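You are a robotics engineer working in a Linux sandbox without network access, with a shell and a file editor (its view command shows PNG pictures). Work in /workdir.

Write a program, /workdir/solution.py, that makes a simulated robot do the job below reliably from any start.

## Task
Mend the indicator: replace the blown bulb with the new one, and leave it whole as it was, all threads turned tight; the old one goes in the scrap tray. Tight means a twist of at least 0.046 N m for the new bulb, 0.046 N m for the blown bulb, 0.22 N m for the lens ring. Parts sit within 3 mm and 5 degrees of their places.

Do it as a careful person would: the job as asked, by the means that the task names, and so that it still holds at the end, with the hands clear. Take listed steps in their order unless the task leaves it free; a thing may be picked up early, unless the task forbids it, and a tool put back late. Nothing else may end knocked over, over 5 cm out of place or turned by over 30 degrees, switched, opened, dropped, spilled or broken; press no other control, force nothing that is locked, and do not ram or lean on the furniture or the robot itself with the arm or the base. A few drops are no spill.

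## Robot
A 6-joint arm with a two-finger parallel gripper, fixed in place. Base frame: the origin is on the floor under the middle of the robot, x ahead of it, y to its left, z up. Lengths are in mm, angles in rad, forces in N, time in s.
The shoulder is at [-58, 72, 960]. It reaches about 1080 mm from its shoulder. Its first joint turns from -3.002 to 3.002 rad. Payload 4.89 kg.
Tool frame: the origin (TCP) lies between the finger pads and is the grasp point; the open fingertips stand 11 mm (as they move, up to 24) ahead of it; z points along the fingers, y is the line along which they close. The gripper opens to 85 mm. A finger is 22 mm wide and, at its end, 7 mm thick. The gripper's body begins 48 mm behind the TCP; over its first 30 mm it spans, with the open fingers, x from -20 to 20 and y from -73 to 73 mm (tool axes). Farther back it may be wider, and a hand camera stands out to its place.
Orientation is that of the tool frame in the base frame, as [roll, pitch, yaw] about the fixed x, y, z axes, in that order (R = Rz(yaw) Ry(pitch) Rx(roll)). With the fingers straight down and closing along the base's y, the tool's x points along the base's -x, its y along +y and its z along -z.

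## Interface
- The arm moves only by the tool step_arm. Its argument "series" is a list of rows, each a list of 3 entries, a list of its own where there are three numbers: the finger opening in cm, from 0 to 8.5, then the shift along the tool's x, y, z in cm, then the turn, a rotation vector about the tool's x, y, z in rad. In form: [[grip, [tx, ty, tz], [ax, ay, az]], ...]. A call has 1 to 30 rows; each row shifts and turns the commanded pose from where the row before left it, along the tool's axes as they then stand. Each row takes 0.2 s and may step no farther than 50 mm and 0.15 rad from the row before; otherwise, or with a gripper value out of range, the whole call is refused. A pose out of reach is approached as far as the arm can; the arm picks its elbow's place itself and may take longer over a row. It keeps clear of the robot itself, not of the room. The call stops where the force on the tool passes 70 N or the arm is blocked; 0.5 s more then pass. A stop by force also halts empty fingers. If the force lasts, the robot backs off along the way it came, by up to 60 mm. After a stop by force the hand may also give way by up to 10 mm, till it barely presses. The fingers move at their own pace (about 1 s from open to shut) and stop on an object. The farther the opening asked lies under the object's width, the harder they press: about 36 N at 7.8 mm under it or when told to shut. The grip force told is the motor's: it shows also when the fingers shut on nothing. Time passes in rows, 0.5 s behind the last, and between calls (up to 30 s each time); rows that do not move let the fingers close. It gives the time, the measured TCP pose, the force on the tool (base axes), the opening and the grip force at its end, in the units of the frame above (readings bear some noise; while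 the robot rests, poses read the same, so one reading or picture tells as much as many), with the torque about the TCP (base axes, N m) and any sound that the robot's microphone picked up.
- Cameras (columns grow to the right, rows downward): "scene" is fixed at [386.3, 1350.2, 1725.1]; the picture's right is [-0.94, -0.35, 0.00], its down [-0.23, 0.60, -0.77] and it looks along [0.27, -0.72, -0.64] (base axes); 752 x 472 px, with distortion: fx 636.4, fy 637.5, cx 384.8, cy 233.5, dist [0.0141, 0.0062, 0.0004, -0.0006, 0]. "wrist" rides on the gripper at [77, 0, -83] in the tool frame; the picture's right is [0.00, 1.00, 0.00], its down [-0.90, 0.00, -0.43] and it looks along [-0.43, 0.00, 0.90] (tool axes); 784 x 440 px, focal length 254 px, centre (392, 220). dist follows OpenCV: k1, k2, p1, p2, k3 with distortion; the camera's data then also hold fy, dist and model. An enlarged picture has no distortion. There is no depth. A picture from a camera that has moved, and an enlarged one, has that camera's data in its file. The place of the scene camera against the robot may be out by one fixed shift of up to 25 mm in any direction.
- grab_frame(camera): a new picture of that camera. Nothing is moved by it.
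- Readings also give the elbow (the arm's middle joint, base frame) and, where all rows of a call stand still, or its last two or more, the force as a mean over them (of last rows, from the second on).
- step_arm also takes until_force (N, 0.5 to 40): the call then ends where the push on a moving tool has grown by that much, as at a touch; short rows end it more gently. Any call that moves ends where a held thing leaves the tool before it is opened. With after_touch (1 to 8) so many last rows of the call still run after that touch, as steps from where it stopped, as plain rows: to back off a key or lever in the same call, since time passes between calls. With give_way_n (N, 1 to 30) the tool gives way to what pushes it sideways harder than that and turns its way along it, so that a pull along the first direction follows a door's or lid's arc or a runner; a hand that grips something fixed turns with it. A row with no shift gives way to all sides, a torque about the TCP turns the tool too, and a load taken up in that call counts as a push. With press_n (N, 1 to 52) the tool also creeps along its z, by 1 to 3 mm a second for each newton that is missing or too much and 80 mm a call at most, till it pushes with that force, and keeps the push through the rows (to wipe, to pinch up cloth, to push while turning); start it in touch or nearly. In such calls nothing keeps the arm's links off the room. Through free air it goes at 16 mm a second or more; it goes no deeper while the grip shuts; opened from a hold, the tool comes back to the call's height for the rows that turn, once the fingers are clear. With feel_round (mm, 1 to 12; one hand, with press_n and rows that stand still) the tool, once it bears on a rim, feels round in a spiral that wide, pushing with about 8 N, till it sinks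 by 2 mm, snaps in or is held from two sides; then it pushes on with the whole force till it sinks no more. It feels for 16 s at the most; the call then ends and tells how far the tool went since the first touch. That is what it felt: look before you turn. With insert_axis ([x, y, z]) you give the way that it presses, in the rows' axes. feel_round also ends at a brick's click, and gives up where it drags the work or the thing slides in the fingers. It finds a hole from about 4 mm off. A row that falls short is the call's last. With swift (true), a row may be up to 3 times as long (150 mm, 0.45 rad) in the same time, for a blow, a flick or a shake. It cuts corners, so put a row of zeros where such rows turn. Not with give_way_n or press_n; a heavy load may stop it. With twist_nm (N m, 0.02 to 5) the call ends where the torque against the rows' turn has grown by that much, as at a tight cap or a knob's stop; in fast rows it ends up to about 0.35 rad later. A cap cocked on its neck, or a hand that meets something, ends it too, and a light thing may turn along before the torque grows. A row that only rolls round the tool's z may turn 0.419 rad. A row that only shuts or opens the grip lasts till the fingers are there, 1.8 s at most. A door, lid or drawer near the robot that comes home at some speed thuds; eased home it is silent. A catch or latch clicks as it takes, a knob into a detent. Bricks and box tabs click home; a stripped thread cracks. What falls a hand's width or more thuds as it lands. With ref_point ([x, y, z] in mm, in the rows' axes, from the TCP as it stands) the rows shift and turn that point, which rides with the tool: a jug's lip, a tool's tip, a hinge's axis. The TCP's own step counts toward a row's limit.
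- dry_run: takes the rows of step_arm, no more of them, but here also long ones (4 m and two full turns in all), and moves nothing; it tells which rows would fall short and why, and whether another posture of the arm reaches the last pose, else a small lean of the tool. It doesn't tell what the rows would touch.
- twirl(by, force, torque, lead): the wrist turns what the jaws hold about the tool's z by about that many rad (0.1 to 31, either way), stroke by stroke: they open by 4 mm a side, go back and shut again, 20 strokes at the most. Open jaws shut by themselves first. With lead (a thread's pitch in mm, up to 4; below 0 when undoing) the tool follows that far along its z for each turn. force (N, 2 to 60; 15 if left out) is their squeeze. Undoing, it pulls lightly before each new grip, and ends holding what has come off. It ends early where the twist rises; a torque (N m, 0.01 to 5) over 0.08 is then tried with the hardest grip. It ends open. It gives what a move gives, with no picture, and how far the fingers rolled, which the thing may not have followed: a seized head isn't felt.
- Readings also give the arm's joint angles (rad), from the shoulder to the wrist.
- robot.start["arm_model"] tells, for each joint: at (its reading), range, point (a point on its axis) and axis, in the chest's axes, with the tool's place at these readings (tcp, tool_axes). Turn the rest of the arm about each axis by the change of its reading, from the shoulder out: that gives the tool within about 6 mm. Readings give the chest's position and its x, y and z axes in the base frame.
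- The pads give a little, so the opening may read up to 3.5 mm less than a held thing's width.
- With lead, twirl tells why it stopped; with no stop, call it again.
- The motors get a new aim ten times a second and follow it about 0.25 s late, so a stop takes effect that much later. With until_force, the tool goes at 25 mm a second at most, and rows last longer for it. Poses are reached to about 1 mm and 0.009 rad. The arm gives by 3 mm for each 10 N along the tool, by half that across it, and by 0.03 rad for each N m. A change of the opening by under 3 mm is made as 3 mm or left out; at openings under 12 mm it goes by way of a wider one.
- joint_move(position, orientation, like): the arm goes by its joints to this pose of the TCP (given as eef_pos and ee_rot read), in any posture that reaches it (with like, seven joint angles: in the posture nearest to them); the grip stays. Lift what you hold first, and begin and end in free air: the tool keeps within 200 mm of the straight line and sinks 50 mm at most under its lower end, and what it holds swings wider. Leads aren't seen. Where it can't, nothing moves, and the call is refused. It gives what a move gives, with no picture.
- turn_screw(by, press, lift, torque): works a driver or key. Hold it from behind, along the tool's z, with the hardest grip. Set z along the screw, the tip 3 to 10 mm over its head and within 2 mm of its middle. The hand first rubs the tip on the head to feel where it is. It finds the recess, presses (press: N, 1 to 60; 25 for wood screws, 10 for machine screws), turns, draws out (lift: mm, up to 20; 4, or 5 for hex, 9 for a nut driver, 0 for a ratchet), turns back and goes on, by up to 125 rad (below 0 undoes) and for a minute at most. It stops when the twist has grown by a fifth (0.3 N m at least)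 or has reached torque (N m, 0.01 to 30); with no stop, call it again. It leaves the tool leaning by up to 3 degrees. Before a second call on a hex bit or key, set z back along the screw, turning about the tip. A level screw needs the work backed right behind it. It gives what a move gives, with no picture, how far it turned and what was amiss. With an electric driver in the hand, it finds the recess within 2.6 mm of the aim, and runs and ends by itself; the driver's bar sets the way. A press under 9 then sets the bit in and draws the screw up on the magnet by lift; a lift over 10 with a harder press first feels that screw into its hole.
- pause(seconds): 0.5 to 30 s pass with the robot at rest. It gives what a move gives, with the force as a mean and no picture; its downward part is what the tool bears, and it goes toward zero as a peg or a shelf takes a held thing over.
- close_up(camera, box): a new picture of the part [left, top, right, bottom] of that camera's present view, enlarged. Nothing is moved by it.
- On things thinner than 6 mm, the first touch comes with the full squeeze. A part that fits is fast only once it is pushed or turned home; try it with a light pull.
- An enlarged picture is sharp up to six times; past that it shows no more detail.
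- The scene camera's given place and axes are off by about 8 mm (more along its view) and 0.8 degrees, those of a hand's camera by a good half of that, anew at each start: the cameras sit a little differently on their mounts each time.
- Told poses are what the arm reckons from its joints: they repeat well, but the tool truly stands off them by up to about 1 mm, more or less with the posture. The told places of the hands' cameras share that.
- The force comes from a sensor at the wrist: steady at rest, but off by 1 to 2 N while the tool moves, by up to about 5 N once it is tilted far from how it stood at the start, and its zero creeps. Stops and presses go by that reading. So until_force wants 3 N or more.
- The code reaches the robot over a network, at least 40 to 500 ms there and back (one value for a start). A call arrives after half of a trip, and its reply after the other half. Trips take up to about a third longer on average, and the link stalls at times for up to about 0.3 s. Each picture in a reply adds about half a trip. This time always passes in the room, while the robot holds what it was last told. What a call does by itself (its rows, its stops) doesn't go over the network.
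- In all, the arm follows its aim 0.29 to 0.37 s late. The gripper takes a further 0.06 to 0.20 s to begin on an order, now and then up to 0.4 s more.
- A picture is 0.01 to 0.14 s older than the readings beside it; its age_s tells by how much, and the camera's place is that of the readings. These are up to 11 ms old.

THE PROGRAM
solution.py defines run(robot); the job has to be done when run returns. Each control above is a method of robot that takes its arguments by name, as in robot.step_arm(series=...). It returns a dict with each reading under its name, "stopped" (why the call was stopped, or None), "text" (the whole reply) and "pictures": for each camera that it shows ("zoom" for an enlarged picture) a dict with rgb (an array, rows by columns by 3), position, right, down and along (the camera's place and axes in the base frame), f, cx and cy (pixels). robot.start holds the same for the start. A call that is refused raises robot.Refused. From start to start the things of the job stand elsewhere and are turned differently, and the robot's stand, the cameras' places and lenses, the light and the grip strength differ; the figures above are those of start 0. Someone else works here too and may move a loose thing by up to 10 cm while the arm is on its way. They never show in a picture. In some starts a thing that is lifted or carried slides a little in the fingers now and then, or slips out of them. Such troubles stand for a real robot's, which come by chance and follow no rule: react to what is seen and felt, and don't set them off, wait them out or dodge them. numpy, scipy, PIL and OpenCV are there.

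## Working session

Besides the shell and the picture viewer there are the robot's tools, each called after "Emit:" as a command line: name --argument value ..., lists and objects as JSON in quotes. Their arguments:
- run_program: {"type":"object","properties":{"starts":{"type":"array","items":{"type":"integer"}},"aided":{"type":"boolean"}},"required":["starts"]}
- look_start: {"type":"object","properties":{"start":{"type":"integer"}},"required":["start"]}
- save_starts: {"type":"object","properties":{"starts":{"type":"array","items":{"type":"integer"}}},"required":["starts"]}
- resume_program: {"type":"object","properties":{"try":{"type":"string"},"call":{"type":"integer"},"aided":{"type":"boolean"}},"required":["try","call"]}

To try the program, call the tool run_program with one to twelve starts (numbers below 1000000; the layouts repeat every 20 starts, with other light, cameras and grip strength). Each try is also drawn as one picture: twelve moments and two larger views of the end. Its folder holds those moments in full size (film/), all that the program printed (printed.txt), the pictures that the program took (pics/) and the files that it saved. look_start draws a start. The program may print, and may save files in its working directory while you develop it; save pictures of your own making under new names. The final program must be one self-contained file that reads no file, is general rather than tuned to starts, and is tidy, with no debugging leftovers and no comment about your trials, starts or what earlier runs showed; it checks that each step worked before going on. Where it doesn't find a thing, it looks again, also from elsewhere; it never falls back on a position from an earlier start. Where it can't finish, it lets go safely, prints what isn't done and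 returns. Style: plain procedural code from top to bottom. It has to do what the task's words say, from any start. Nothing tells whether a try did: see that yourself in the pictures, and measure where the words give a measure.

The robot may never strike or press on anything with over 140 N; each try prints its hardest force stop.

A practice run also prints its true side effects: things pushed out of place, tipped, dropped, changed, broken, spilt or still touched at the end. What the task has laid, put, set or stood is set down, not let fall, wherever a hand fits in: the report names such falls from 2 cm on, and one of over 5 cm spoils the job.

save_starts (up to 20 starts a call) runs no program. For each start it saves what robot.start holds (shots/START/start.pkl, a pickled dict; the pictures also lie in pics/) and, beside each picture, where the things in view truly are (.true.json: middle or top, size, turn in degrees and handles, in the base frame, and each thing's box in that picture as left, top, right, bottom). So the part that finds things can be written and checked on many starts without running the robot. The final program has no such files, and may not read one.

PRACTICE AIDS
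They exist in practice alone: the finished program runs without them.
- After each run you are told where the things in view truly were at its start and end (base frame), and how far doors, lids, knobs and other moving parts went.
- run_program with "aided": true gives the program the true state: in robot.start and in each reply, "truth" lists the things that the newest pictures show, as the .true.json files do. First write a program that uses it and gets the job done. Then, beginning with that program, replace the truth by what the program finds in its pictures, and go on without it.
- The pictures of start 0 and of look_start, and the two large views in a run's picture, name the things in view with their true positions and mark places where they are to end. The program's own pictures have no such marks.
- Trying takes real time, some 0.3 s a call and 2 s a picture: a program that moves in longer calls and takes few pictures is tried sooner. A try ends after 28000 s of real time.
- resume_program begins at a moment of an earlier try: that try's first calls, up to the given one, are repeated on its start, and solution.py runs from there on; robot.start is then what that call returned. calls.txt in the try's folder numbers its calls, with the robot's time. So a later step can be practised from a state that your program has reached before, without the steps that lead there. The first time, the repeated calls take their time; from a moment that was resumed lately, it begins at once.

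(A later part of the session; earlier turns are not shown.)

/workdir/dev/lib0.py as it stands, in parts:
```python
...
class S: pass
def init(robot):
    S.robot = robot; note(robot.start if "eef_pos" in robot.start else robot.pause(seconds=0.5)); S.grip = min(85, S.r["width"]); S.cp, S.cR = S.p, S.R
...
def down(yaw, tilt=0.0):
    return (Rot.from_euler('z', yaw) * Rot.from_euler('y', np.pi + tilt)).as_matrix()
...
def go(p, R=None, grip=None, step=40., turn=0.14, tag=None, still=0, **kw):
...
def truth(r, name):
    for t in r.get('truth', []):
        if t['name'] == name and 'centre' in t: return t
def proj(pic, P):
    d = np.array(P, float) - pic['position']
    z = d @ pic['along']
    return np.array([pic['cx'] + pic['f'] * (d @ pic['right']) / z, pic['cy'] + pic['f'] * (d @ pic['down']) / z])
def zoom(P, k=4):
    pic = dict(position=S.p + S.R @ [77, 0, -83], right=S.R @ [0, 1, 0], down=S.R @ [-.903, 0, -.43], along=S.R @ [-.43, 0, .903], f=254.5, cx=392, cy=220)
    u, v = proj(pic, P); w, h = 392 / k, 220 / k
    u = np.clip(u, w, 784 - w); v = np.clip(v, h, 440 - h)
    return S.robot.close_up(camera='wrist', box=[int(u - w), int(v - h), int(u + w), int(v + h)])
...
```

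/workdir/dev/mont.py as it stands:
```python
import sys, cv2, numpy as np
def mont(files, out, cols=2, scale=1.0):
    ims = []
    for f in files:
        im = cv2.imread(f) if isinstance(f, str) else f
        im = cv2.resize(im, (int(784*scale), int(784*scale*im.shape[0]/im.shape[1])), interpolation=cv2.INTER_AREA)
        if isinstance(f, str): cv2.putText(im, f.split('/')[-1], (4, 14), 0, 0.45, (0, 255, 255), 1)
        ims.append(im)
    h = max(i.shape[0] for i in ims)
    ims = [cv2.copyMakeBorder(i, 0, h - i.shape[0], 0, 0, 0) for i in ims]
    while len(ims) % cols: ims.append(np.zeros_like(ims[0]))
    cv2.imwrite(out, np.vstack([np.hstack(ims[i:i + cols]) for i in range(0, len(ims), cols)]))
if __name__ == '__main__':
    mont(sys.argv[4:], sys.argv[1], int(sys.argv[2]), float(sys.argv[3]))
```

```bash
cd /workdir; d=$(ls -d runs/* | tail -1); echo $d; cat $d/printed.txt | cut -c1-400 | head -34
```

```text
runs/007_start0
lens p [580.4 500.5 773.6] yaw 3.14 F [0.38, 0.29, 0.33] Tz 0.03 w 42.7 21.0  []
[699.8 450.2 820.9]
lens down p [700.1 450.1 815.8] yaw 3.14 F [0.5, -0.1, 0.1] Tz 0.02 w 42.7 20.6 stopped in row 5: the force on the tool changed by as much as was asked; the commanded pose now lies on the row's line, as far along as the tool got []
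   T indicator lens [700.0, 451.0, 802.0] -90.0 0 [782.0, 823.0]
   T lens ring [579.0, 401.0, 748.0] -152.0 0 [740.0, 756.0]
ring p [579.2 400.8 762.1] yaw 3.14 F [0.54, 0.29, 0.28] Tz 0.0 w 59.3 21.3  []
   T indicator lens [700.0, 451.0, 802.0] -90.0 0 [782.0, 823.0]
   T lens ring [700.0, 451.0, 836.0] -9.0 0 [828.0, 844.0]
in p [700.2 450.2 829.6] yaw -0.65 F [0.37, 0.02, -0.32] Tz 0.02 w 59.3 21.4  []
in p [700.1 450.3 815. ] yaw -0.65 F [0.42, 0.09, -0.2] Tz 0.01 w 59.3 21.3  []
in p [700.4 450.4 809.8] yaw -0.65 F [0.62, 0.15, -0.47] Tz 0.0 w 59.3 21.2  []
in p [700.5 450.  808.2] yaw -0.65 F [0.71, -1.44, 0.92] Tz 0.01 w 59.3 20.8  []
in p [700.2 449.8 806.2] yaw -0.65 F [0.44, -1.31, -0.11] Tz 0.02 w 59.3 20.8  []
in p [700.  449.3 804.9] yaw -0.65 F [0.7, -2.41, 0.08] Tz 0.02 w 59.3 21.4  []
in p [700.1 449.3 804.9] yaw -0.65 F [0.67, -3.02, 1.85] Tz 0.01 w 59.3 21.6  []
in p [700.1 449.3 804.9] yaw -0.65 F [0.24, -3.14, 3.9] Tz 0.01 w 59.3 20.8  []
in p [700.1 449.3 804.9] yaw -0.65 F [-0.22, -3.43, 5.93] Tz 0.0 w 59.3 21.2  []
   T indicator lens [700.0, 451.0, 802.0] -90.0 0 [782.0, 823.0]
   T lens ring [700.0, 450.0, 791.0] -9.0 0 [783.0, 799.0]
turn p [700.  449.2 804.5] yaw -2.24 F [-0.83, -3.97, 5.37] Tz 0.04 w 59.3 21.4  []
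   T indicator lens [700.0, 451.0, 802.0] -90.0 0 [782.0, 823.0]
   T lens ring [700.0, 450.0, 790.0] -100.0 0 [782.0, 798.0]
turn p [700.  449.5 804. ] yaw 2.44 F [-0.49, -3.59, 5.52] Tz 0.04 w 59.3 21.3  []
   T indicator lens [700.0, 451.0, 802.0] -90.0 0 [782.0, 823.0]
   T lens ring [700.0, 450.0, 790.0] 168.0 0 [782.0, 798.0]
turn p [700.2 449.6 803.4] yaw 0.84 F [-0.24, -3.66, 5.74] Tz 0.06 w 59.3 21.4  []
   T indicator lens [700.0, 451.0, 802.0] -90.0 0 [782.0, 823.0]
   T lens ring [700.0, 450.0, 789.0] 76.0 0 [781.0, 797.0]
-- twirl | t: 392.3 ; eef_pos: [700.1, 449.3, 801.4] ; ee_rot: [3.133, -0.014, -2.864] ; ft_force: [0.5, 0.4, -0.4] ; mean force: [0.48, 0.36, -0.27] ; torque: [-0.04, 0.1, 0.01] ; width: 73.2 ; gripper_force: 0.0 ; fingers rolled: 7.854 ; strokes: 5 ; stopped: the twist at the wrist rose to the torque asked for
   T indicator lens [700.0, 451.0, 802.0] -90.0 0 [782.0, 823.0]
   T lens ring [700.0, 450.0, 787.0] -16.0 0 [779.0, 795.0]
[0.436, 0.881, 0.0, 1.183, 2.051, 1.559, 0.159]
back p [700.1 449.2 801.2] yaw -2.07 F [0.51, 0.31, 0.21] Tz -0.02 w 70.3 0.1  []
ring p [700.1 449.1 801.3] yaw -2.06 F [0.57, 0.17, 0.46] Tz 0.22 w 59.3 27.7  []
```

Emit:
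save_starts --starts '[20,21,22,23,24,25,26,27,28,29,30,31,32,33,34,35,36,37,38,39]'

```text
shots/20: start.pkl, pics/000_scene.true.json, pics/000_wrist.true.json
shots/21: start.pkl, pics/000_scene.true.json, pics/000_wrist.true.json
shots/22: start.pkl, pics/000_scene.true.json, pics/000_wrist.true.json
shots/23: start.pkl, pics/000_scene.true.json, pics/000_wrist.true.json
shots/24: start.pkl, pics/000_scene.true.json, pics/000_wrist.true.json
shots/25: start.pkl, pics/000_scene.true.json, pics/000_wrist.true.json
shots/26: start.pkl, pics/000_scene.true.json, pics/000_wrist.true.json
shots/27: start.pkl, pics/000_scene.true.json, pics/000_wrist.true.json
shots/28: start.pkl, pics/000_scene.true.json, pics/000_wrist.true.json
shots/29: start.pkl, pics/000_scene.true.json, pics/000_wrist.true.json
shots/30: start.pkl, pics/000_scene.true.json, pics/000_wrist.true.json
shots/31: start.pkl, pics/000_scene.true.json, pics/000_wrist.true.json
shots/32: start.pkl, pics/000_scene.true.json, pics/000_wrist.true.json
shots/33: start.pkl, pics/000_scene.true.json, pics/000_wrist.true.json
shots/34: start.pkl, pics/000_scene.true.json, pics/000_wrist.true.json
shots/35: start.pkl, pics/000_scene.true.json, pics/000_wrist.true.json
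shots/36: start.pkl, pics/000_scene.true.json, pics/000_wrist.true.json
shots/37: start.pkl, pics/000_scene.true.json, pics/000_wrist.true.json
shots/38: start.pkl, pics/000_scene.true.json, pics/000_wrist.true.json
shots/39: start.pkl, pics/000_scene.true.json, pics/000_wrist.true.json
```

```bash
cd /workdir; python3 -c "
import json,pickle
for i in range(20):
    o=[]
    for k in (i,i+20):
        t=json.load(open(f'shots/{k}/pics/000_scene.true.json'))['things']+json.load(open(f'shots/{k}/pics/000_wrist.true.json'))['things']
        s=pickle.load(open(f'shots/{k}/start.pkl','rb'))
        d={x['name']:(x['centre'][:2],x['yaw']) for x in t if 'centre' in x}
        o.append((d['new bulb'],d.get('spare holder'),d.get('leaflet'),s['eef_pos'],s['pictures']['scene']['position'].round().tolist()))
    print(i,o[0][:3], o[0][:3]==o[1][:3], o[0][3]==o[1][3], o[0][4],o[1][4])
"
cat > dev/e6.py <<'EOF'
def run(robot):
    init(robot)
    sc = robot.start['pictures']['scene']
    for yaw, g in ((0.6, 85), (0.6 - 1.57, 85), (0.6 - 1.57, 25)):
        go([520, 330, 790], down(yaw), grip=g, still=3)
        u, v = proj(sc, S.p + [0, 0, 110])
        r = robot.close_up(camera='scene', box=[int(u - 130), int(max(0, v - 130)), int(u + 130), int(v + 110)])
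        print(S.p, S.r['ee_rot'], S.r['joint angles'])
EOF
cat dev/lib0.py dev/e6.py > solution.py
```

```text
0 (([746.0, 626.0], 100.0), None, None) True False [386.0, 1350.0, 1725.0] [356.0, 1250.0, 1643.0]
1 (([619.0, 494.0], -126.0), None, None) True False [207.0, -140.0, 1350.0] [5.0, -223.0, 1334.0]
2 (([644.0, 376.0], 25.0), None, None) True False [349.0, -407.0, 1870.0] [494.0, -326.0, 1552.0]
3 (([801.0, 410.0], -152.0), None, None) False False [266.0, 719.0, 1290.0] [163.0, 670.0, 1825.0]
4 (([603.0, 571.0], 175.0), None, None) True False [109.0, 698.0, 1362.0] [675.0, -202.0, 1464.0]
5 (([-16.0, 812.0], -6.0), ([60.0, 760.0], 0.0), None) False False [789.0, 276.0, 1294.0] [811.0, 280.0, 1904.0]
6 (([836.0, 653.0], 4.0), None, None) True False [442.0, 755.0, 1599.0] [227.0, 1133.0, 1637.0]
7 (([557.0, 482.0], -66.0), None, None) True False [88.0, 757.0, 1337.0] [-158.0, 789.0, 1604.0]
8 (([568.0, 402.0], 14.0), None, None) False False [142.0, 606.0, 1357.0] [438.0, -406.0, 1307.0]
9 (([501.0, 419.0], -114.0), ([501.0, 454.0], -90.0), None) True False [310.0, -136.0, 1530.0] [358.0, 856.0, 1456.0]
10 (([683.0, 422.0], 173.0), ([760.0, 490.0], -90.0), None) False False [342.0, -157.0, 1516.0] [564.0, 888.0, 1386.0]
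11 (([627.0, 587.0], 131.0), None, None) True False [35.0, 1141.0, 1502.0] [86.0, 1144.0, 1491.0]
12 (([579.0, 402.0], -153.0), None, None) True False [522.0, 936.0, 1587.0] [460.0, 1116.0, 1808.0]
13 (([813.0, 430.0], 57.0), None, None) True False [420.0, 944.0, 1325.0] [499.0, 840.0, 1495.0]
14 (([588.0, 560.0], 89.0), None, None) False False [45.0, 909.0, 1812.0] [43.0, 780.0, 1368.0]
15 (([656.0, 570.0], -83.0), None, None) False False [379.0, 815.0, 1492.0] [573.0, 922.0, 1440.0]
16 (([807.0, 628.0], 159.0), None, None) True False [173.0, 852.0, 1797.0] [264.0, 788.0, 1423.0]
17 (([721.0, 430.0], 139.0), None, None) True False [261.0, 912.0, 1448.0] [414.0, -164.0, 1546.0]
18 (([803.0, 613.0], 108.0), None, None) True False [555.0, 984.0, 1383.0] [554.0, 752.0, 1597.0]
19 (([632.0, 379.0], 98.0), None, None) False False [370.0, 675.0, 1527.0] [435.0, 986.0, 1841.0]
```

Emit:
run_program --starts '[1]' --aided true

```text
start 1: the program ran to its end; ended at 10 s after 6 calls; force stops 0; side effects: none; picture: runs/009_start1/film.png
truly, at the start (base frame, mm): indicator lens middle [650.0, 400.0, 802.0], turned -90.0 degrees; new bulb middle [619.0, 494.0, 751.0], turned -126.0 degrees; lens ring middle [650.0, 400.0, 787.0], turned -90.0 degrees; scrap tray top [670.0, 160.0, 744.0], turned -90.0 degrees
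truly, at the end (base frame, mm): indicator lens middle [650.0, 400.0, 802.0], turned -90.0 degrees; new bulb middle [619.0, 494.0, 751.0], turned -126.0 degrees; lens ring middle [650.0, 400.0, 787.0], turned -90.0 degrees; scrap tray top [670.0, 160.0, 744.0], turned -90.0 degrees; scrap tray middle [670.0, 160.0, 757.0], turned -90.0 degrees; leaflet middle [903.0, 320.0, 873.0], turned -95.0 degrees
[520.  330.5 790. ] [3.142, -0.004, -2.545] [0.384, 0.492, 0.0, 1.957, 2.447, 1.571, -0.211]
[519.9 330.7 790.1] [-3.14, -0.004, 2.171] [0.384, 0.492, 0.0, 1.958, 2.449, 1.567, 1.353]
[520.3 330.4 790.1] [-3.14, -0.003, 2.173] [0.382, 0.492, 0.0, 1.958, 2.449, 1.567, 1.353]
```

```bash
cd /workdir; d=$(ls -d runs/* | tail -1); python3 dev/mont.py pics/a.png 2 1 $d/pics/*zoom.png $d/film/11*.png; cat $d/pics/*zoom.json
```

```text
{"position": [207.2, -139.9, 1350.4], "right": [0.794, -0.6079, 0.0], "down": [-0.3478, -0.4543, -0.8201], "along": [0.4985, 0.6512, -0.5722], "f": 1253.5, "cx": 442.3, "cy": 175.9, "age_s": 0.057}{"position": [207.2, -139.9, 1350.4], "right": [0.794, -0.6079, 0.0], "down": [-0.3478, -0.4543, -0.8201], "along": [0.4985, 0.6512, -0.5722], "f": 1253.5, "cx": 442.3, "cy": 175.9, "age_s": 0.099}{"position": [207.2, -139.9, 1350.4], "right": [0.794, -0.6079, 0.0], "down": [-0.3478, -0.4543, -0.8201], "along": [0.4985, 0.6512, -0.5722], "f": 1253.5, "cx": 442.3, "cy": 175.9, "age_s": 0.072}
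```

View /workdir/pics/a.png

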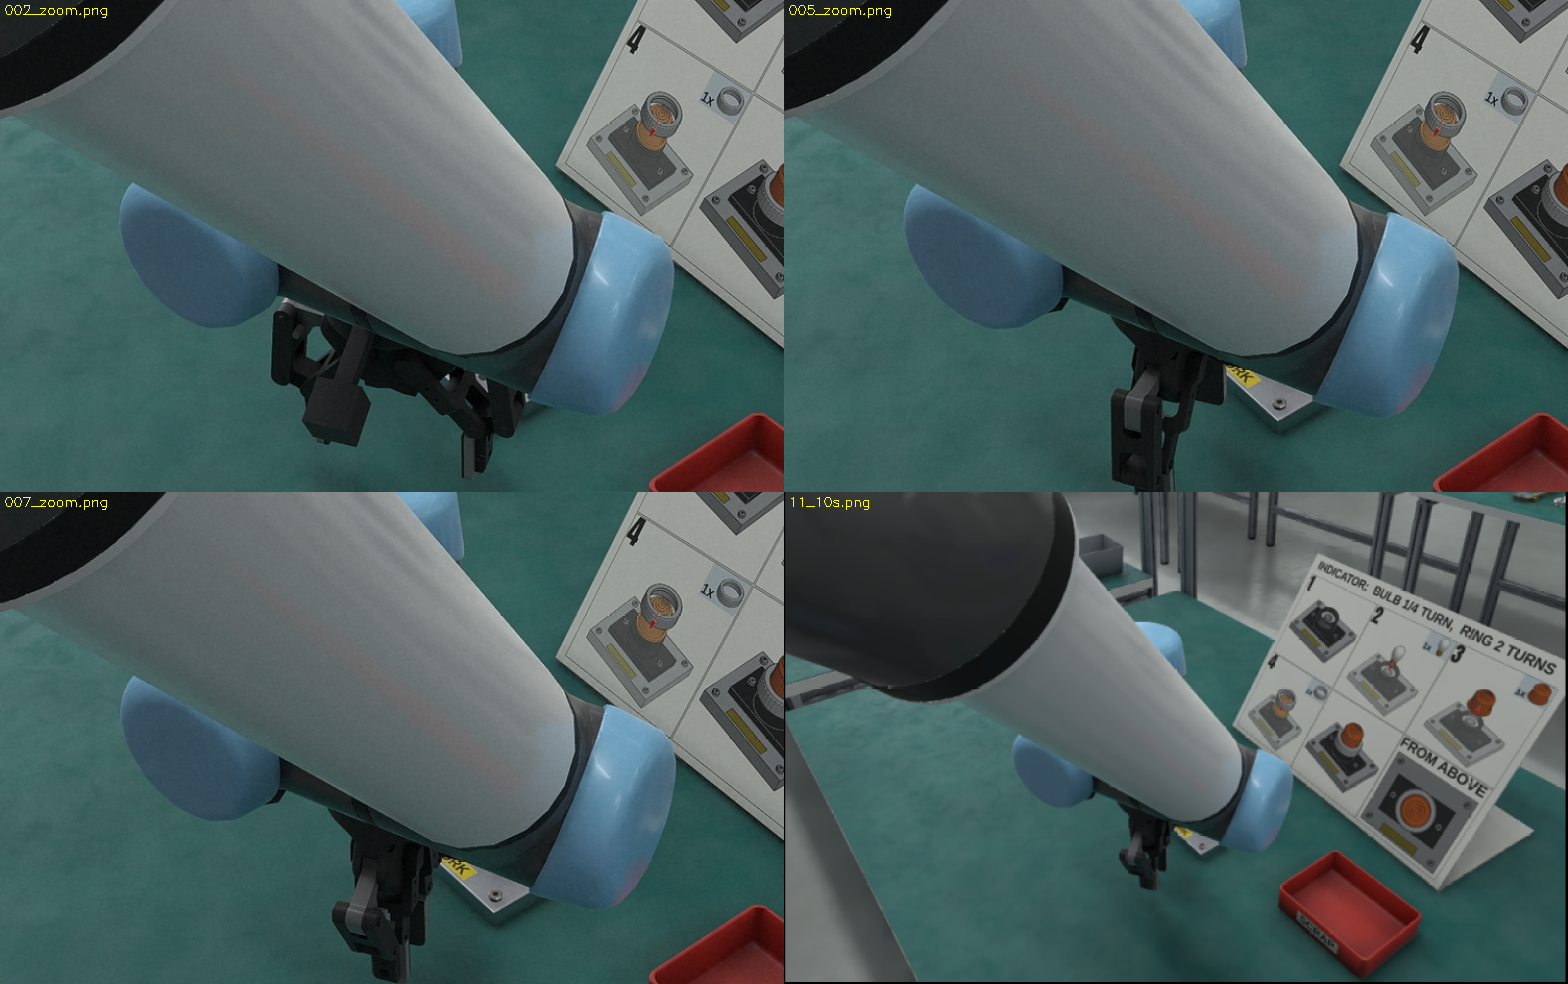

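```bash
cd /workdir; cat > dev/e6.py <<'EOF'
def run(robot):
    init(robot)
    sc = robot.start['pictures']['scene']
    p = np.array([520, 330, 900.])
    v = p + [0, 0, 80] - sc['position']; v /= np.linalg.norm(v)
    # tool z perpendicular to the view
    h = np.cross(v, [0, 0, 1]); h /= np.linalg.norm(h)
    z = np.cross(v, h); z *= -np.sign(z[2])
    for k, (x, g) in enumerate(((-h if h[0] > 0 else h, 36), (v * -1, 36), (v * -1, 85))):
        R = np.column_stack([x, np.cross(z, x), z])
        go(p, R, grip=g, still=3)
        u, w = proj(sc, S.p - 75 * z)
        r = robot.close_up(camera='scene', box=[int(u - 150), int(max(0, w - 95)), int(u + 150), int(w + 95)])
        pic = r['pictures']['zoom']; im = pic['rgb'][:, :, ::-1].copy()
        im = (255 * (im / 255.) ** 0.55).astype(np.uint8)
        ax = 0 if k == 0 else 1
        for a in range(-120, 121, 20):
            for b in range(-180, 41, 20):
                q = np.zeros(3); q[ax] = a; q[2] = b
                cv2.circle(im, tuple(int(round(c)) for c in proj(pic, S.p + S.R @ q)), 3 if a == 0 or b == 0 else 1, (0, 0, 255) if a >= 0 else (0, 255, 255), -1)
        cv2.imwrite(f'hand{k}.png', im)
        print(S.p, S.r['ee_rot'], S.r['joint angles'])
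EOF
cat dev/lib0.py dev/e6.py > solution.py
```

```text
(no output)
```

Emit:
run_program --starts '[7]' --aided true

```text
start 7: the program ran to its end; ended at 9 s after 6 calls; force stops 0; side effects: none; picture: runs/010_start7/film.png
truly, at the start (base frame, mm): indicator lens middle [650.0, 500.0, 802.0], turned -90.0 degrees; new bulb middle [557.0, 482.0, 751.0], turned -66.0 degrees; lens ring middle [650.0, 500.0, 787.0], turned -90.0 degrees; scrap tray top [670.0, 260.0, 744.0], turned -90.0 degrees; scrap tray middle [670.0, 260.0, 757.0], turned -90.0 degrees
truly, at the end (base frame, mm): indicator lens middle [650.0, 500.0, 802.0], turned -90.0 degrees; new bulb middle [557.0, 482.0, 751.0], turned -66.0 degrees; lens ring middle [650.0, 500.0, 787.0], turned -90.0 degrees; scrap tray top [670.0, 260.0, 744.0], turned -90.0 degrees; scrap tray middle [670.0, 260.0, 757.0], turned -90.0 degrees; spare holder middle [660.0, 690.0, 754.0], turned -90.0 degrees; leaflet middle [947.0, 370.0, 873.0], turned -82.0 degrees
[520.8 330.1 899.9] [2.613, 0.005, -2.353] [0.194, 0.386, 0.0, 1.763, 1.834, 1.138, -0.667]
[520.7 329.9 900.1] [3.141, -0.531, 2.361] [0.194, 0.387, 0.0, 1.759, 1.829, 1.138, 0.904]
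[520.7 329.9 900.1] [3.141, -0.531, 2.361] [0.194, 0.387, 0.0, 1.759, 1.829, 1.138, 0.904]
```

```bash
cd /workdir; d=$(ls -d runs/* | tail -1); ls $d; python3 dev/mont.py pics/a.png 2 1 $(find $d -name 'hand*.png' | sort)
```

```text
calls.txt
film
film.png
hand0.png
hand1.png
hand2.png
pics
printed.txt
solution.py
```

View /workdir/pics/a.png

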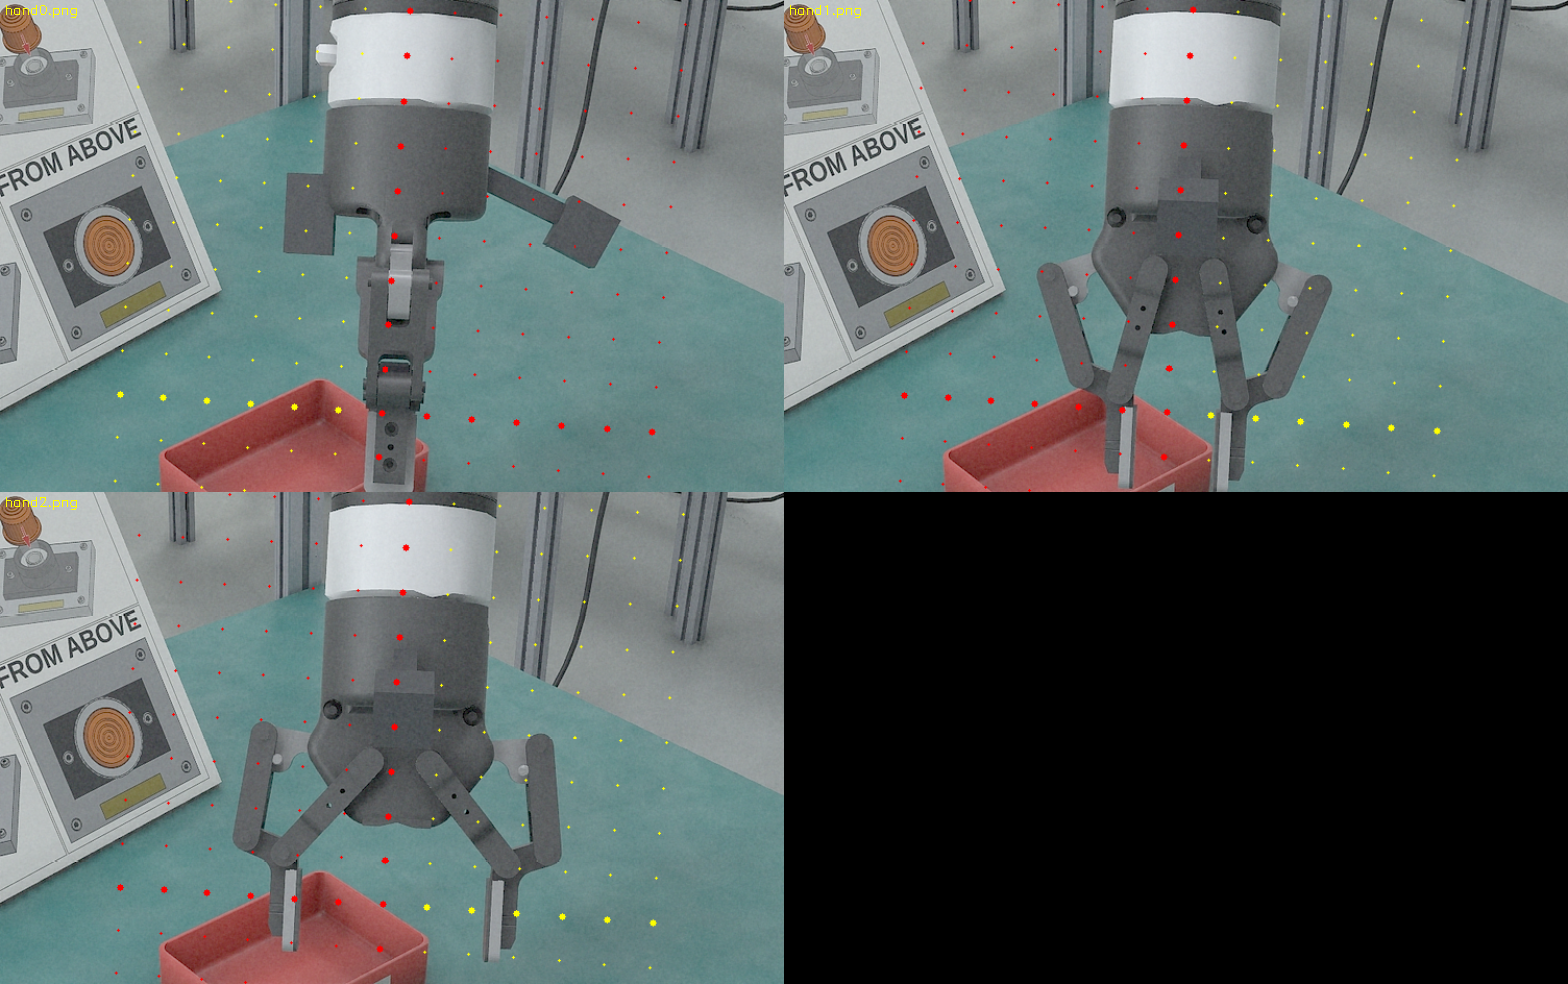

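```bash
cd /workdir; cat > dev/e7.py <<'EOF'
def orient(yaw, lean=(0, 0)):
    return Rot.from_rotvec([lean[1], -lean[0], 0]).as_matrix() @ down(yaw)
def view(P, R, dist, k, name):
    ray = np.array([-np.sin(0.36), 0, np.cos(0.36)])
    p = np.array(P, float) - R @ (np.array([77, 0, -83]) + dist * ray)
    r = go(p, R, still=1)
    pic = (zoom(P, k)['pictures']['zoom'] if k > 1 else S.robot.grab_frame(camera='wrist')['pictures']['wrist'])
    S.data.append(dict(name=name, pic=pic, p=S.p, R=S.R, q=r['joint angles'], short='out of reach' in r['text']))
def run(robot):
    init(robot); S.data = []
    c = np.array(truth(robot.start, 'lens ring')['centre']); b = np.array(truth(robot.start, 'new bulb')['centre'])
    a = np.arctan2(c[1], c[0] - 60); u = np.array([np.cos(a), np.sin(a)])
    y0 = np.radians(truth(robot.start, 'lens ring')['yaw'] + 90)
    P = [c[0], c[1], 760]
    view([c[0], c[1], 740], orient(y0), 420, 1, 'over')
    view(P, orient(a - 1.7), 220, 2, 'cal')
    view(P, orient(a), 220, 2, 'cal')
    view(P, orient(a, 0.45 * u), 220, 2, 'cal')
    view(P, orient(a + 1.3), 220, 2, 'cal')
    view(P, orient(a + 2.5, 0.55 * u), 220, 2, 'cal')
    a = np.arctan2(b[1], b[0] - 60); u = np.array([np.cos(a), np.sin(a)])
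    lean = max(0, (np.hypot(b[0] - 60, b[1]) - 850) / 300)
    view(b, orient(a + 1.2, lean * u), 220, 3, 'bulb')
    view(b, orient(a, lean * u), 220, 3, 'bulb')
    view(b, orient(a - 1.5, lean * u), 220, 3, 'bulb')
    print([d['short'] for d in S.data])
    pickle.dump(dict(views=S.data, c=c, b=b, truth=robot.grab_frame(camera='scene')['truth'] + robot.start['truth']), open('data.pkl', 'wb'))
EOF
cat dev/lib0.py dev/e7.py > solution.py
```

```text
(no output)
```

Emit:
run_program --starts '[0,1,5,6,9,12,7,17,16,18,13,3]' --aided true

```text
start 0: the program ran to its end; ended at 31 s after 19 calls; force stops 0; side effects: none; picture: runs/011_start0/film.png
truly, at the start (base frame, mm): indicator lens middle [700.0, 450.0, 802.0], turned -90.0 degrees; new bulb middle [746.0, 626.0, 751.0], turned 100.0 degrees; lens ring middle [700.0, 450.0, 787.0], turned -90.0 degrees; scrap tray top [720.0, 210.0, 744.0], turned -90.0 degrees
truly, at the end (base frame, mm): indicator lens middle [700.0, 450.0, 802.0], turned -90.0 degrees; new bulb middle [746.0, 626.0, 751.0], turned 100.0 degrees; lens ring middle [700.0, 450.0, 787.0], turned -90.0 degrees; scrap tray top [720.0, 210.0, 744.0], turned -90.0 degrees; spare holder middle [706.0, 607.0, 754.0], turned -112.0 degrees; leaflet middle [990.0, 514.0, 873.0], turned -103.0 degrees; scrap tray middle [720.0, 210.0, 757.0], turned -90.0 degrees
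[False, False, False, False, False, False, False, False, False]

start 1: the program ran to its end; ended at 27 s after 19 calls; force stops 0; side effects: none; picture: runs/011_start1/film.png
truly, at the start (base frame, mm): indicator lens middle [650.0, 400.0, 802.0], turned -90.0 degrees; new bulb middle [619.0, 494.0, 751.0], turned -126.0 degrees; lens ring middle [650.0, 400.0, 787.0], turned -90.0 degrees; scrap tray top [670.0, 160.0, 744.0], turned -90.0 degrees
truly, at the end (base frame, mm): indicator lens middle [650.0, 400.0, 802.0], turned -90.0 degrees; new bulb middle [619.0, 494.0, 751.0], turned -126.0 degrees; lens ring middle [650.0, 400.0, 787.0], turned -90.0 degrees; scrap tray top [670.0, 160.0, 744.0], turned -90.0 degrees; spare holder middle [660.0, 590.0, 754.0], turned -90.0 degrees; leaflet middle [903.0, 320.0, 873.0], turned -95.0 degrees; scrap tray middle [670.0, 160.0, 757.0], turned -90.0 degrees
[False, False, False, False, False, False, False, False, False]

start 5: the program ran to its end; ended at 32 s after 19 calls; force stops 0; side effects: none; picture: runs/011_start5/film.png
truly, at the start (base frame, mm): indicator lens middle [250.0, 750.0, 802.0], turned 0.0 degrees; new bulb middle [-16.0, 812.0, 751.0], turned -6.0 degrees; lens ring middle [250.0, 750.0, 787.0], turned 0.0 degrees; scrap tray top [490.0, 770.0, 744.0], turned 0.0 degrees; spare holder middle [60.0, 760.0, 754.0], turned 0.0 degrees
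truly, at the end (base frame, mm): indicator lens middle [250.0, 750.0, 802.0], turned 0.0 degrees; new bulb middle [-16.0, 812.0, 751.0], turned -6.0 degrees; lens ring middle [250.0, 750.0, 787.0], turned 0.0 degrees; scrap tray top [490.0, 770.0, 744.0], turned 0.0 degrees; spare holder middle [60.0, 760.0, 754.0], turned 0.0 degrees; leaflet middle [192.0, 1010.0, 873.0], turned -3.0 degrees
[False, False, False, False, False, False, False, False, False]

start 6: the program ran to its end; ended at 27 s after 19 calls; force stops 0; side effects: none; picture: runs/011_start6/film.png
truly, at the start (base frame, mm): indicator lens middle [750.0, 450.0, 802.0], turned -90.0 degrees; new bulb middle [836.0, 653.0, 751.0], turned 4.0 degrees; lens ring middle [750.0, 450.0, 787.0], turned -90.0 degrees; scrap tray top [770.0, 210.0, 744.0], turned -90.0 degrees
truly, at the end (base frame, mm): indicator lens middle [750.0, 450.0, 802.0], turned -90.0 degrees; new bulb middle [836.0, 653.0, 751.0], turned 4.0 degrees; lens ring middle [750.0, 450.0, 787.0], turned -90.0 degrees; spare holder middle [788.0, 646.0, 754.0], turned -54.0 degrees; leaflet middle [1032.0, 528.0, 873.0], turned -85.0 degrees; scrap tray middle [770.0, 210.0, 757.0], turned -90.0 degrees
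[False, False, False, False, False, False, False, False, False]

start 9: the program ran to its end; ended at 31 s after 19 calls; force stops 0; side effects: none; picture: runs/011_start9/film.png
truly, at the start (base frame, mm): indicator lens middle [600.0, 350.0, 802.0], turned -90.0 degrees; new bulb middle [501.0, 419.0, 755.0], turned -114.0 degrees; lens ring middle [600.0, 350.0, 787.0], turned -90.0 degrees; scrap tray top [620.0, 110.0, 744.0], turned -90.0 degrees; spare holder middle [501.0, 454.0, 754.0], turned -90.0 degrees
truly, at the end (base frame, mm): indicator lens middle [600.0, 350.0, 802.0], turned -90.0 degrees; new bulb middle [501.0, 419.0, 755.0], turned -114.0 degrees; lens ring middle [600.0, 350.0, 787.0], turned -90.0 degrees; scrap tray top [620.0, 110.0, 744.0], turned -90.0 degrees; spare holder middle [501.0, 454.0, 754.0], turned -90.0 degrees; scrap tray middle [620.0, 110.0, 757.0], turned -90.0 degrees; leaflet middle [869.0, 389.0, 873.0], turned -84.0 degrees
[False, False, False, False, False, False, False, False, False]

start 12: the program ran to its end; ended at 37 s after 19 calls; force stops 0; side effects: none; picture: runs/011_start12/film.png
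truly, at the start (base frame, mm): indicator lens middle [650.0, 350.0, 802.0], turned -90.0 degrees; new bulb middle [579.0, 402.0, 756.0], turned -153.0 degrees; lens ring middle [650.0, 350.0, 787.0], turned -90.0 degrees; scrap tray top [670.0, 110.0, 744.0], turned -90.0 degrees
truly, at the end (base frame, mm): indicator lens middle [650.0, 350.0, 802.0], turned -90.0 degrees; new bulb middle [579.0, 402.0, 756.0], turned -153.0 degrees; lens ring middle [650.0, 350.0, 787.0], turned -90.0 degrees; scrap tray top [670.0, 110.0, 744.0], turned -90.0 degrees; spare holder middle [660.0, 540.0, 754.0], turned -90.0 degrees; leaflet middle [893.0, 464.0, 873.0], turned -107.0 degrees; scrap tray middle [670.0, 110.0, 757.0], turned -90.0 degrees
[False, False, False, False, False, False, False, False, False]

start 7: the program ran to its end; ended at 27 s after 19 calls; force stops 0; side effects: none; picture: runs/011_start7/film.png
truly, at the start (base frame, mm): indicator lens middle [650.0, 500.0, 802.0], turned -90.0 degrees; new bulb middle [557.0, 482.0, 751.0], turned -66.0 degrees; lens ring middle [650.0, 500.0, 787.0], turned -90.0 degrees; scrap tray top [670.0, 260.0, 744.0], turned -90.0 degrees; scrap tray middle [670.0, 260.0, 757.0], turned -90.0 degrees
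truly, at the end (base frame, mm): indicator lens middle [650.0, 500.0, 802.0], turned -90.0 degrees; new bulb middle [557.0, 482.0, 751.0], turned -66.0 degrees; lens ring middle [650.0, 500.0, 787.0], turned -90.0 degrees; scrap tray top [670.0, 260.0, 744.0], turned -90.0 degrees; spare holder middle [660.0, 690.0, 754.0], turned -90.0 degrees; scrap tray middle [670.0, 260.0, 757.0], turned -90.0 degrees; leaflet middle [947.0, 370.0, 873.0], turned -82.0 degrees
[False, False, False, False, False, False, False, False, False]

start 17: the program ran to its end; ended at 32 s after 19 calls; force stops 0; side effects: none; picture: runs/011_start17/film.png
truly, at the start (base frame, mm): indicator lens middle [650.0, 350.0, 802.0], turned -90.0 degrees; new bulb middle [721.0, 430.0, 751.0], turned 139.0 degrees; lens ring middle [650.0, 350.0, 787.0], turned -90.0 degrees; scrap tray top [670.0, 110.0, 744.0], turned -90.0 degrees
truly, at the end (base frame, mm): indicator lens middle [650.0, 350.0, 802.0], turned -90.0 degrees; new bulb middle [721.0, 430.0, 751.0], turned 139.0 degrees; lens ring middle [650.0, 350.0, 787.0], turned -90.0 degrees; scrap tray top [670.0, 110.0, 744.0], turned -90.0 degrees; spare holder middle [660.0, 540.0, 754.0], turned -90.0 degrees; leaflet middle [925.0, 393.0, 873.0], turned -92.0 degrees; scrap tray middle [670.0, 110.0, 757.0], turned -90.0 degrees
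[False, False, False, False, False, False, False, False, False]

start 16: the program ran to its end; ended at 31 s after 19 calls; force stops 0; side effects: none; picture: runs/011_start16/film.png
truly, at the start (base frame, mm): indicator lens middle [700.0, 450.0, 802.0], turned -90.0 degrees; new bulb middle [807.0, 628.0, 750.0], turned 159.0 degrees; lens ring middle [700.0, 450.0, 787.0], turned -90.0 degrees; scrap tray top [720.0, 210.0, 744.0], turned -90.0 degrees; scrap tray middle [720.0, 210.0, 757.0], turned -90.0 degrees
truly, at the end (base frame, mm): indicator lens middle [700.0, 450.0, 802.0], turned -90.0 degrees; new bulb middle [807.0, 628.0, 750.0], turned 159.0 degrees; lens ring middle [700.0, 450.0, 787.0], turned -90.0 degrees; scrap tray top [720.0, 210.0, 744.0], turned -90.0 degrees; spare holder middle [709.0, 639.0, 754.0], turned -99.0 degrees; leaflet middle [955.0, 380.0, 873.0], turned -73.0 degrees; scrap tray middle [720.0, 210.0, 757.0], turned -90.0 degrees
[False, False, False, False, False, False, False, False, False]

start 18: the program ran to its end; ended at 34 s after 19 calls; force stops 0; side effects: none; picture: runs/011_start18/film.png
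truly, at the start (base frame, mm): indicator lens middle [800.0, 350.0, 802.0], turned -90.0 degrees; new bulb middle [803.0, 613.0, 751.0], turned 108.0 degrees; lens ring middle [800.0, 350.0, 787.0], turned -90.0 degrees; scrap tray top [820.0, 110.0, 744.0], turned -90.0 degrees
truly, at the end (base frame, mm): new bulb middle [803.0, 613.0, 751.0], turned 108.0 degrees; lens ring middle [800.0, 350.0, 787.0], turned -90.0 degrees; spare holder middle [810.0, 540.0, 754.0], turned -90.0 degrees; leaflet middle [1101.0, 303.0, 873.0], turned -100.0 degrees
[False, False, False, False, False, False, False, False, False]

start 13: the program ran to its end; ended at 29 s after 19 calls; force stops 0; side effects: none; picture: runs/011_start13/film.png
truly, at the start (base frame, mm): indicator lens middle [700.0, 350.0, 802.0], turned -90.0 degrees; new bulb middle [813.0, 430.0, 751.0], turned 57.0 degrees; lens ring middle [700.0, 350.0, 787.0], turned -90.0 degrees; scrap tray top [720.0, 110.0, 744.0], turned -90.0 degrees; scrap tray middle [720.0, 110.0, 757.0], turned -90.0 degrees
truly, at the end (base frame, mm): indicator lens middle [700.0, 350.0, 802.0], turned -90.0 degrees; new bulb middle [813.0, 430.0, 751.0], turned 57.0 degrees; lens ring middle [700.0, 350.0, 787.0], turned -90.0 degrees; scrap tray top [720.0, 110.0, 744.0], turned -90.0 degrees; spare holder middle [710.0, 540.0, 754.0], turned -90.0 degrees; leaflet middle [1023.0, 419.0, 873.0], turned -93.0 degrees; scrap tray middle [720.0, 110.0, 757.0], turned -90.0 degrees
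[False, False, False, False, False, False, False, False, False]

start 3: the program ran to its end; ended at 32 s after 19 calls; force stops 0; side effects: none; picture: runs/011_start3/film.png
truly, at the start (base frame, mm): indicator lens middle [700.0, 300.0, 802.0], turned -90.0 degrees; new bulb middle [801.0, 410.0, 751.0], turned -152.0 degrees; lens ring middle [700.0, 300.0, 787.0], turned -90.0 degrees; scrap tray top [720.0, 60.0, 744.0], turned -90.0 degrees; scrap tray middle [720.0, 60.0, 757.0], turned -90.0 degrees
truly, at the end (base frame, mm): indicator lens middle [700.0, 300.0, 802.0], turned -90.0 degrees; new bulb middle [801.0, 410.0, 751.0], turned -152.0 degrees; lens ring middle [700.0, 300.0, 787.0], turned -90.0 degrees; scrap tray top [720.0, 60.0, 744.0], turned -90.0 degrees; spare holder middle [710.0, 490.0, 754.0], turned -90.0 degrees; leaflet middle [993.0, 295.0, 873.0], turned -85.0 degrees; scrap tray middle [720.0, 60.0, 757.0], turned -90.0 degrees
[False, False, False, False, False, False, False, False, False]
```

```bash
cd /workdir; ls runs; python3 - <<'EOF'
import glob,pickle,sys
sys.path.insert(0,'dev')
from mont import mont
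fs=sorted(glob.glob('runs/*/data.pkl'))
ims=[]
for f in fs:
    d=pickle.load(open(f,'rb')); ims.append(d['views'][7]['pic']['rgb'][:,:,::-1].copy())
mont(ims,'pics/a.png',3,0.66)
d=pickle.load(open(fs[3],'rb'))
mont([v['pic']['rgb'][:,:,::-1].copy() for v in d['views']],'pics/b.png',3,0.66)
EOF
```

```text
002_start0
003_start0
004_start0
005_start0
006_start0
007_start0
009_start1
010_start7
011_start0
011_start1
011_start12
011_start13
011_start16
011_start17
011_start18
011_start3
011_start5
011_start6
011_start7
011_start9
```

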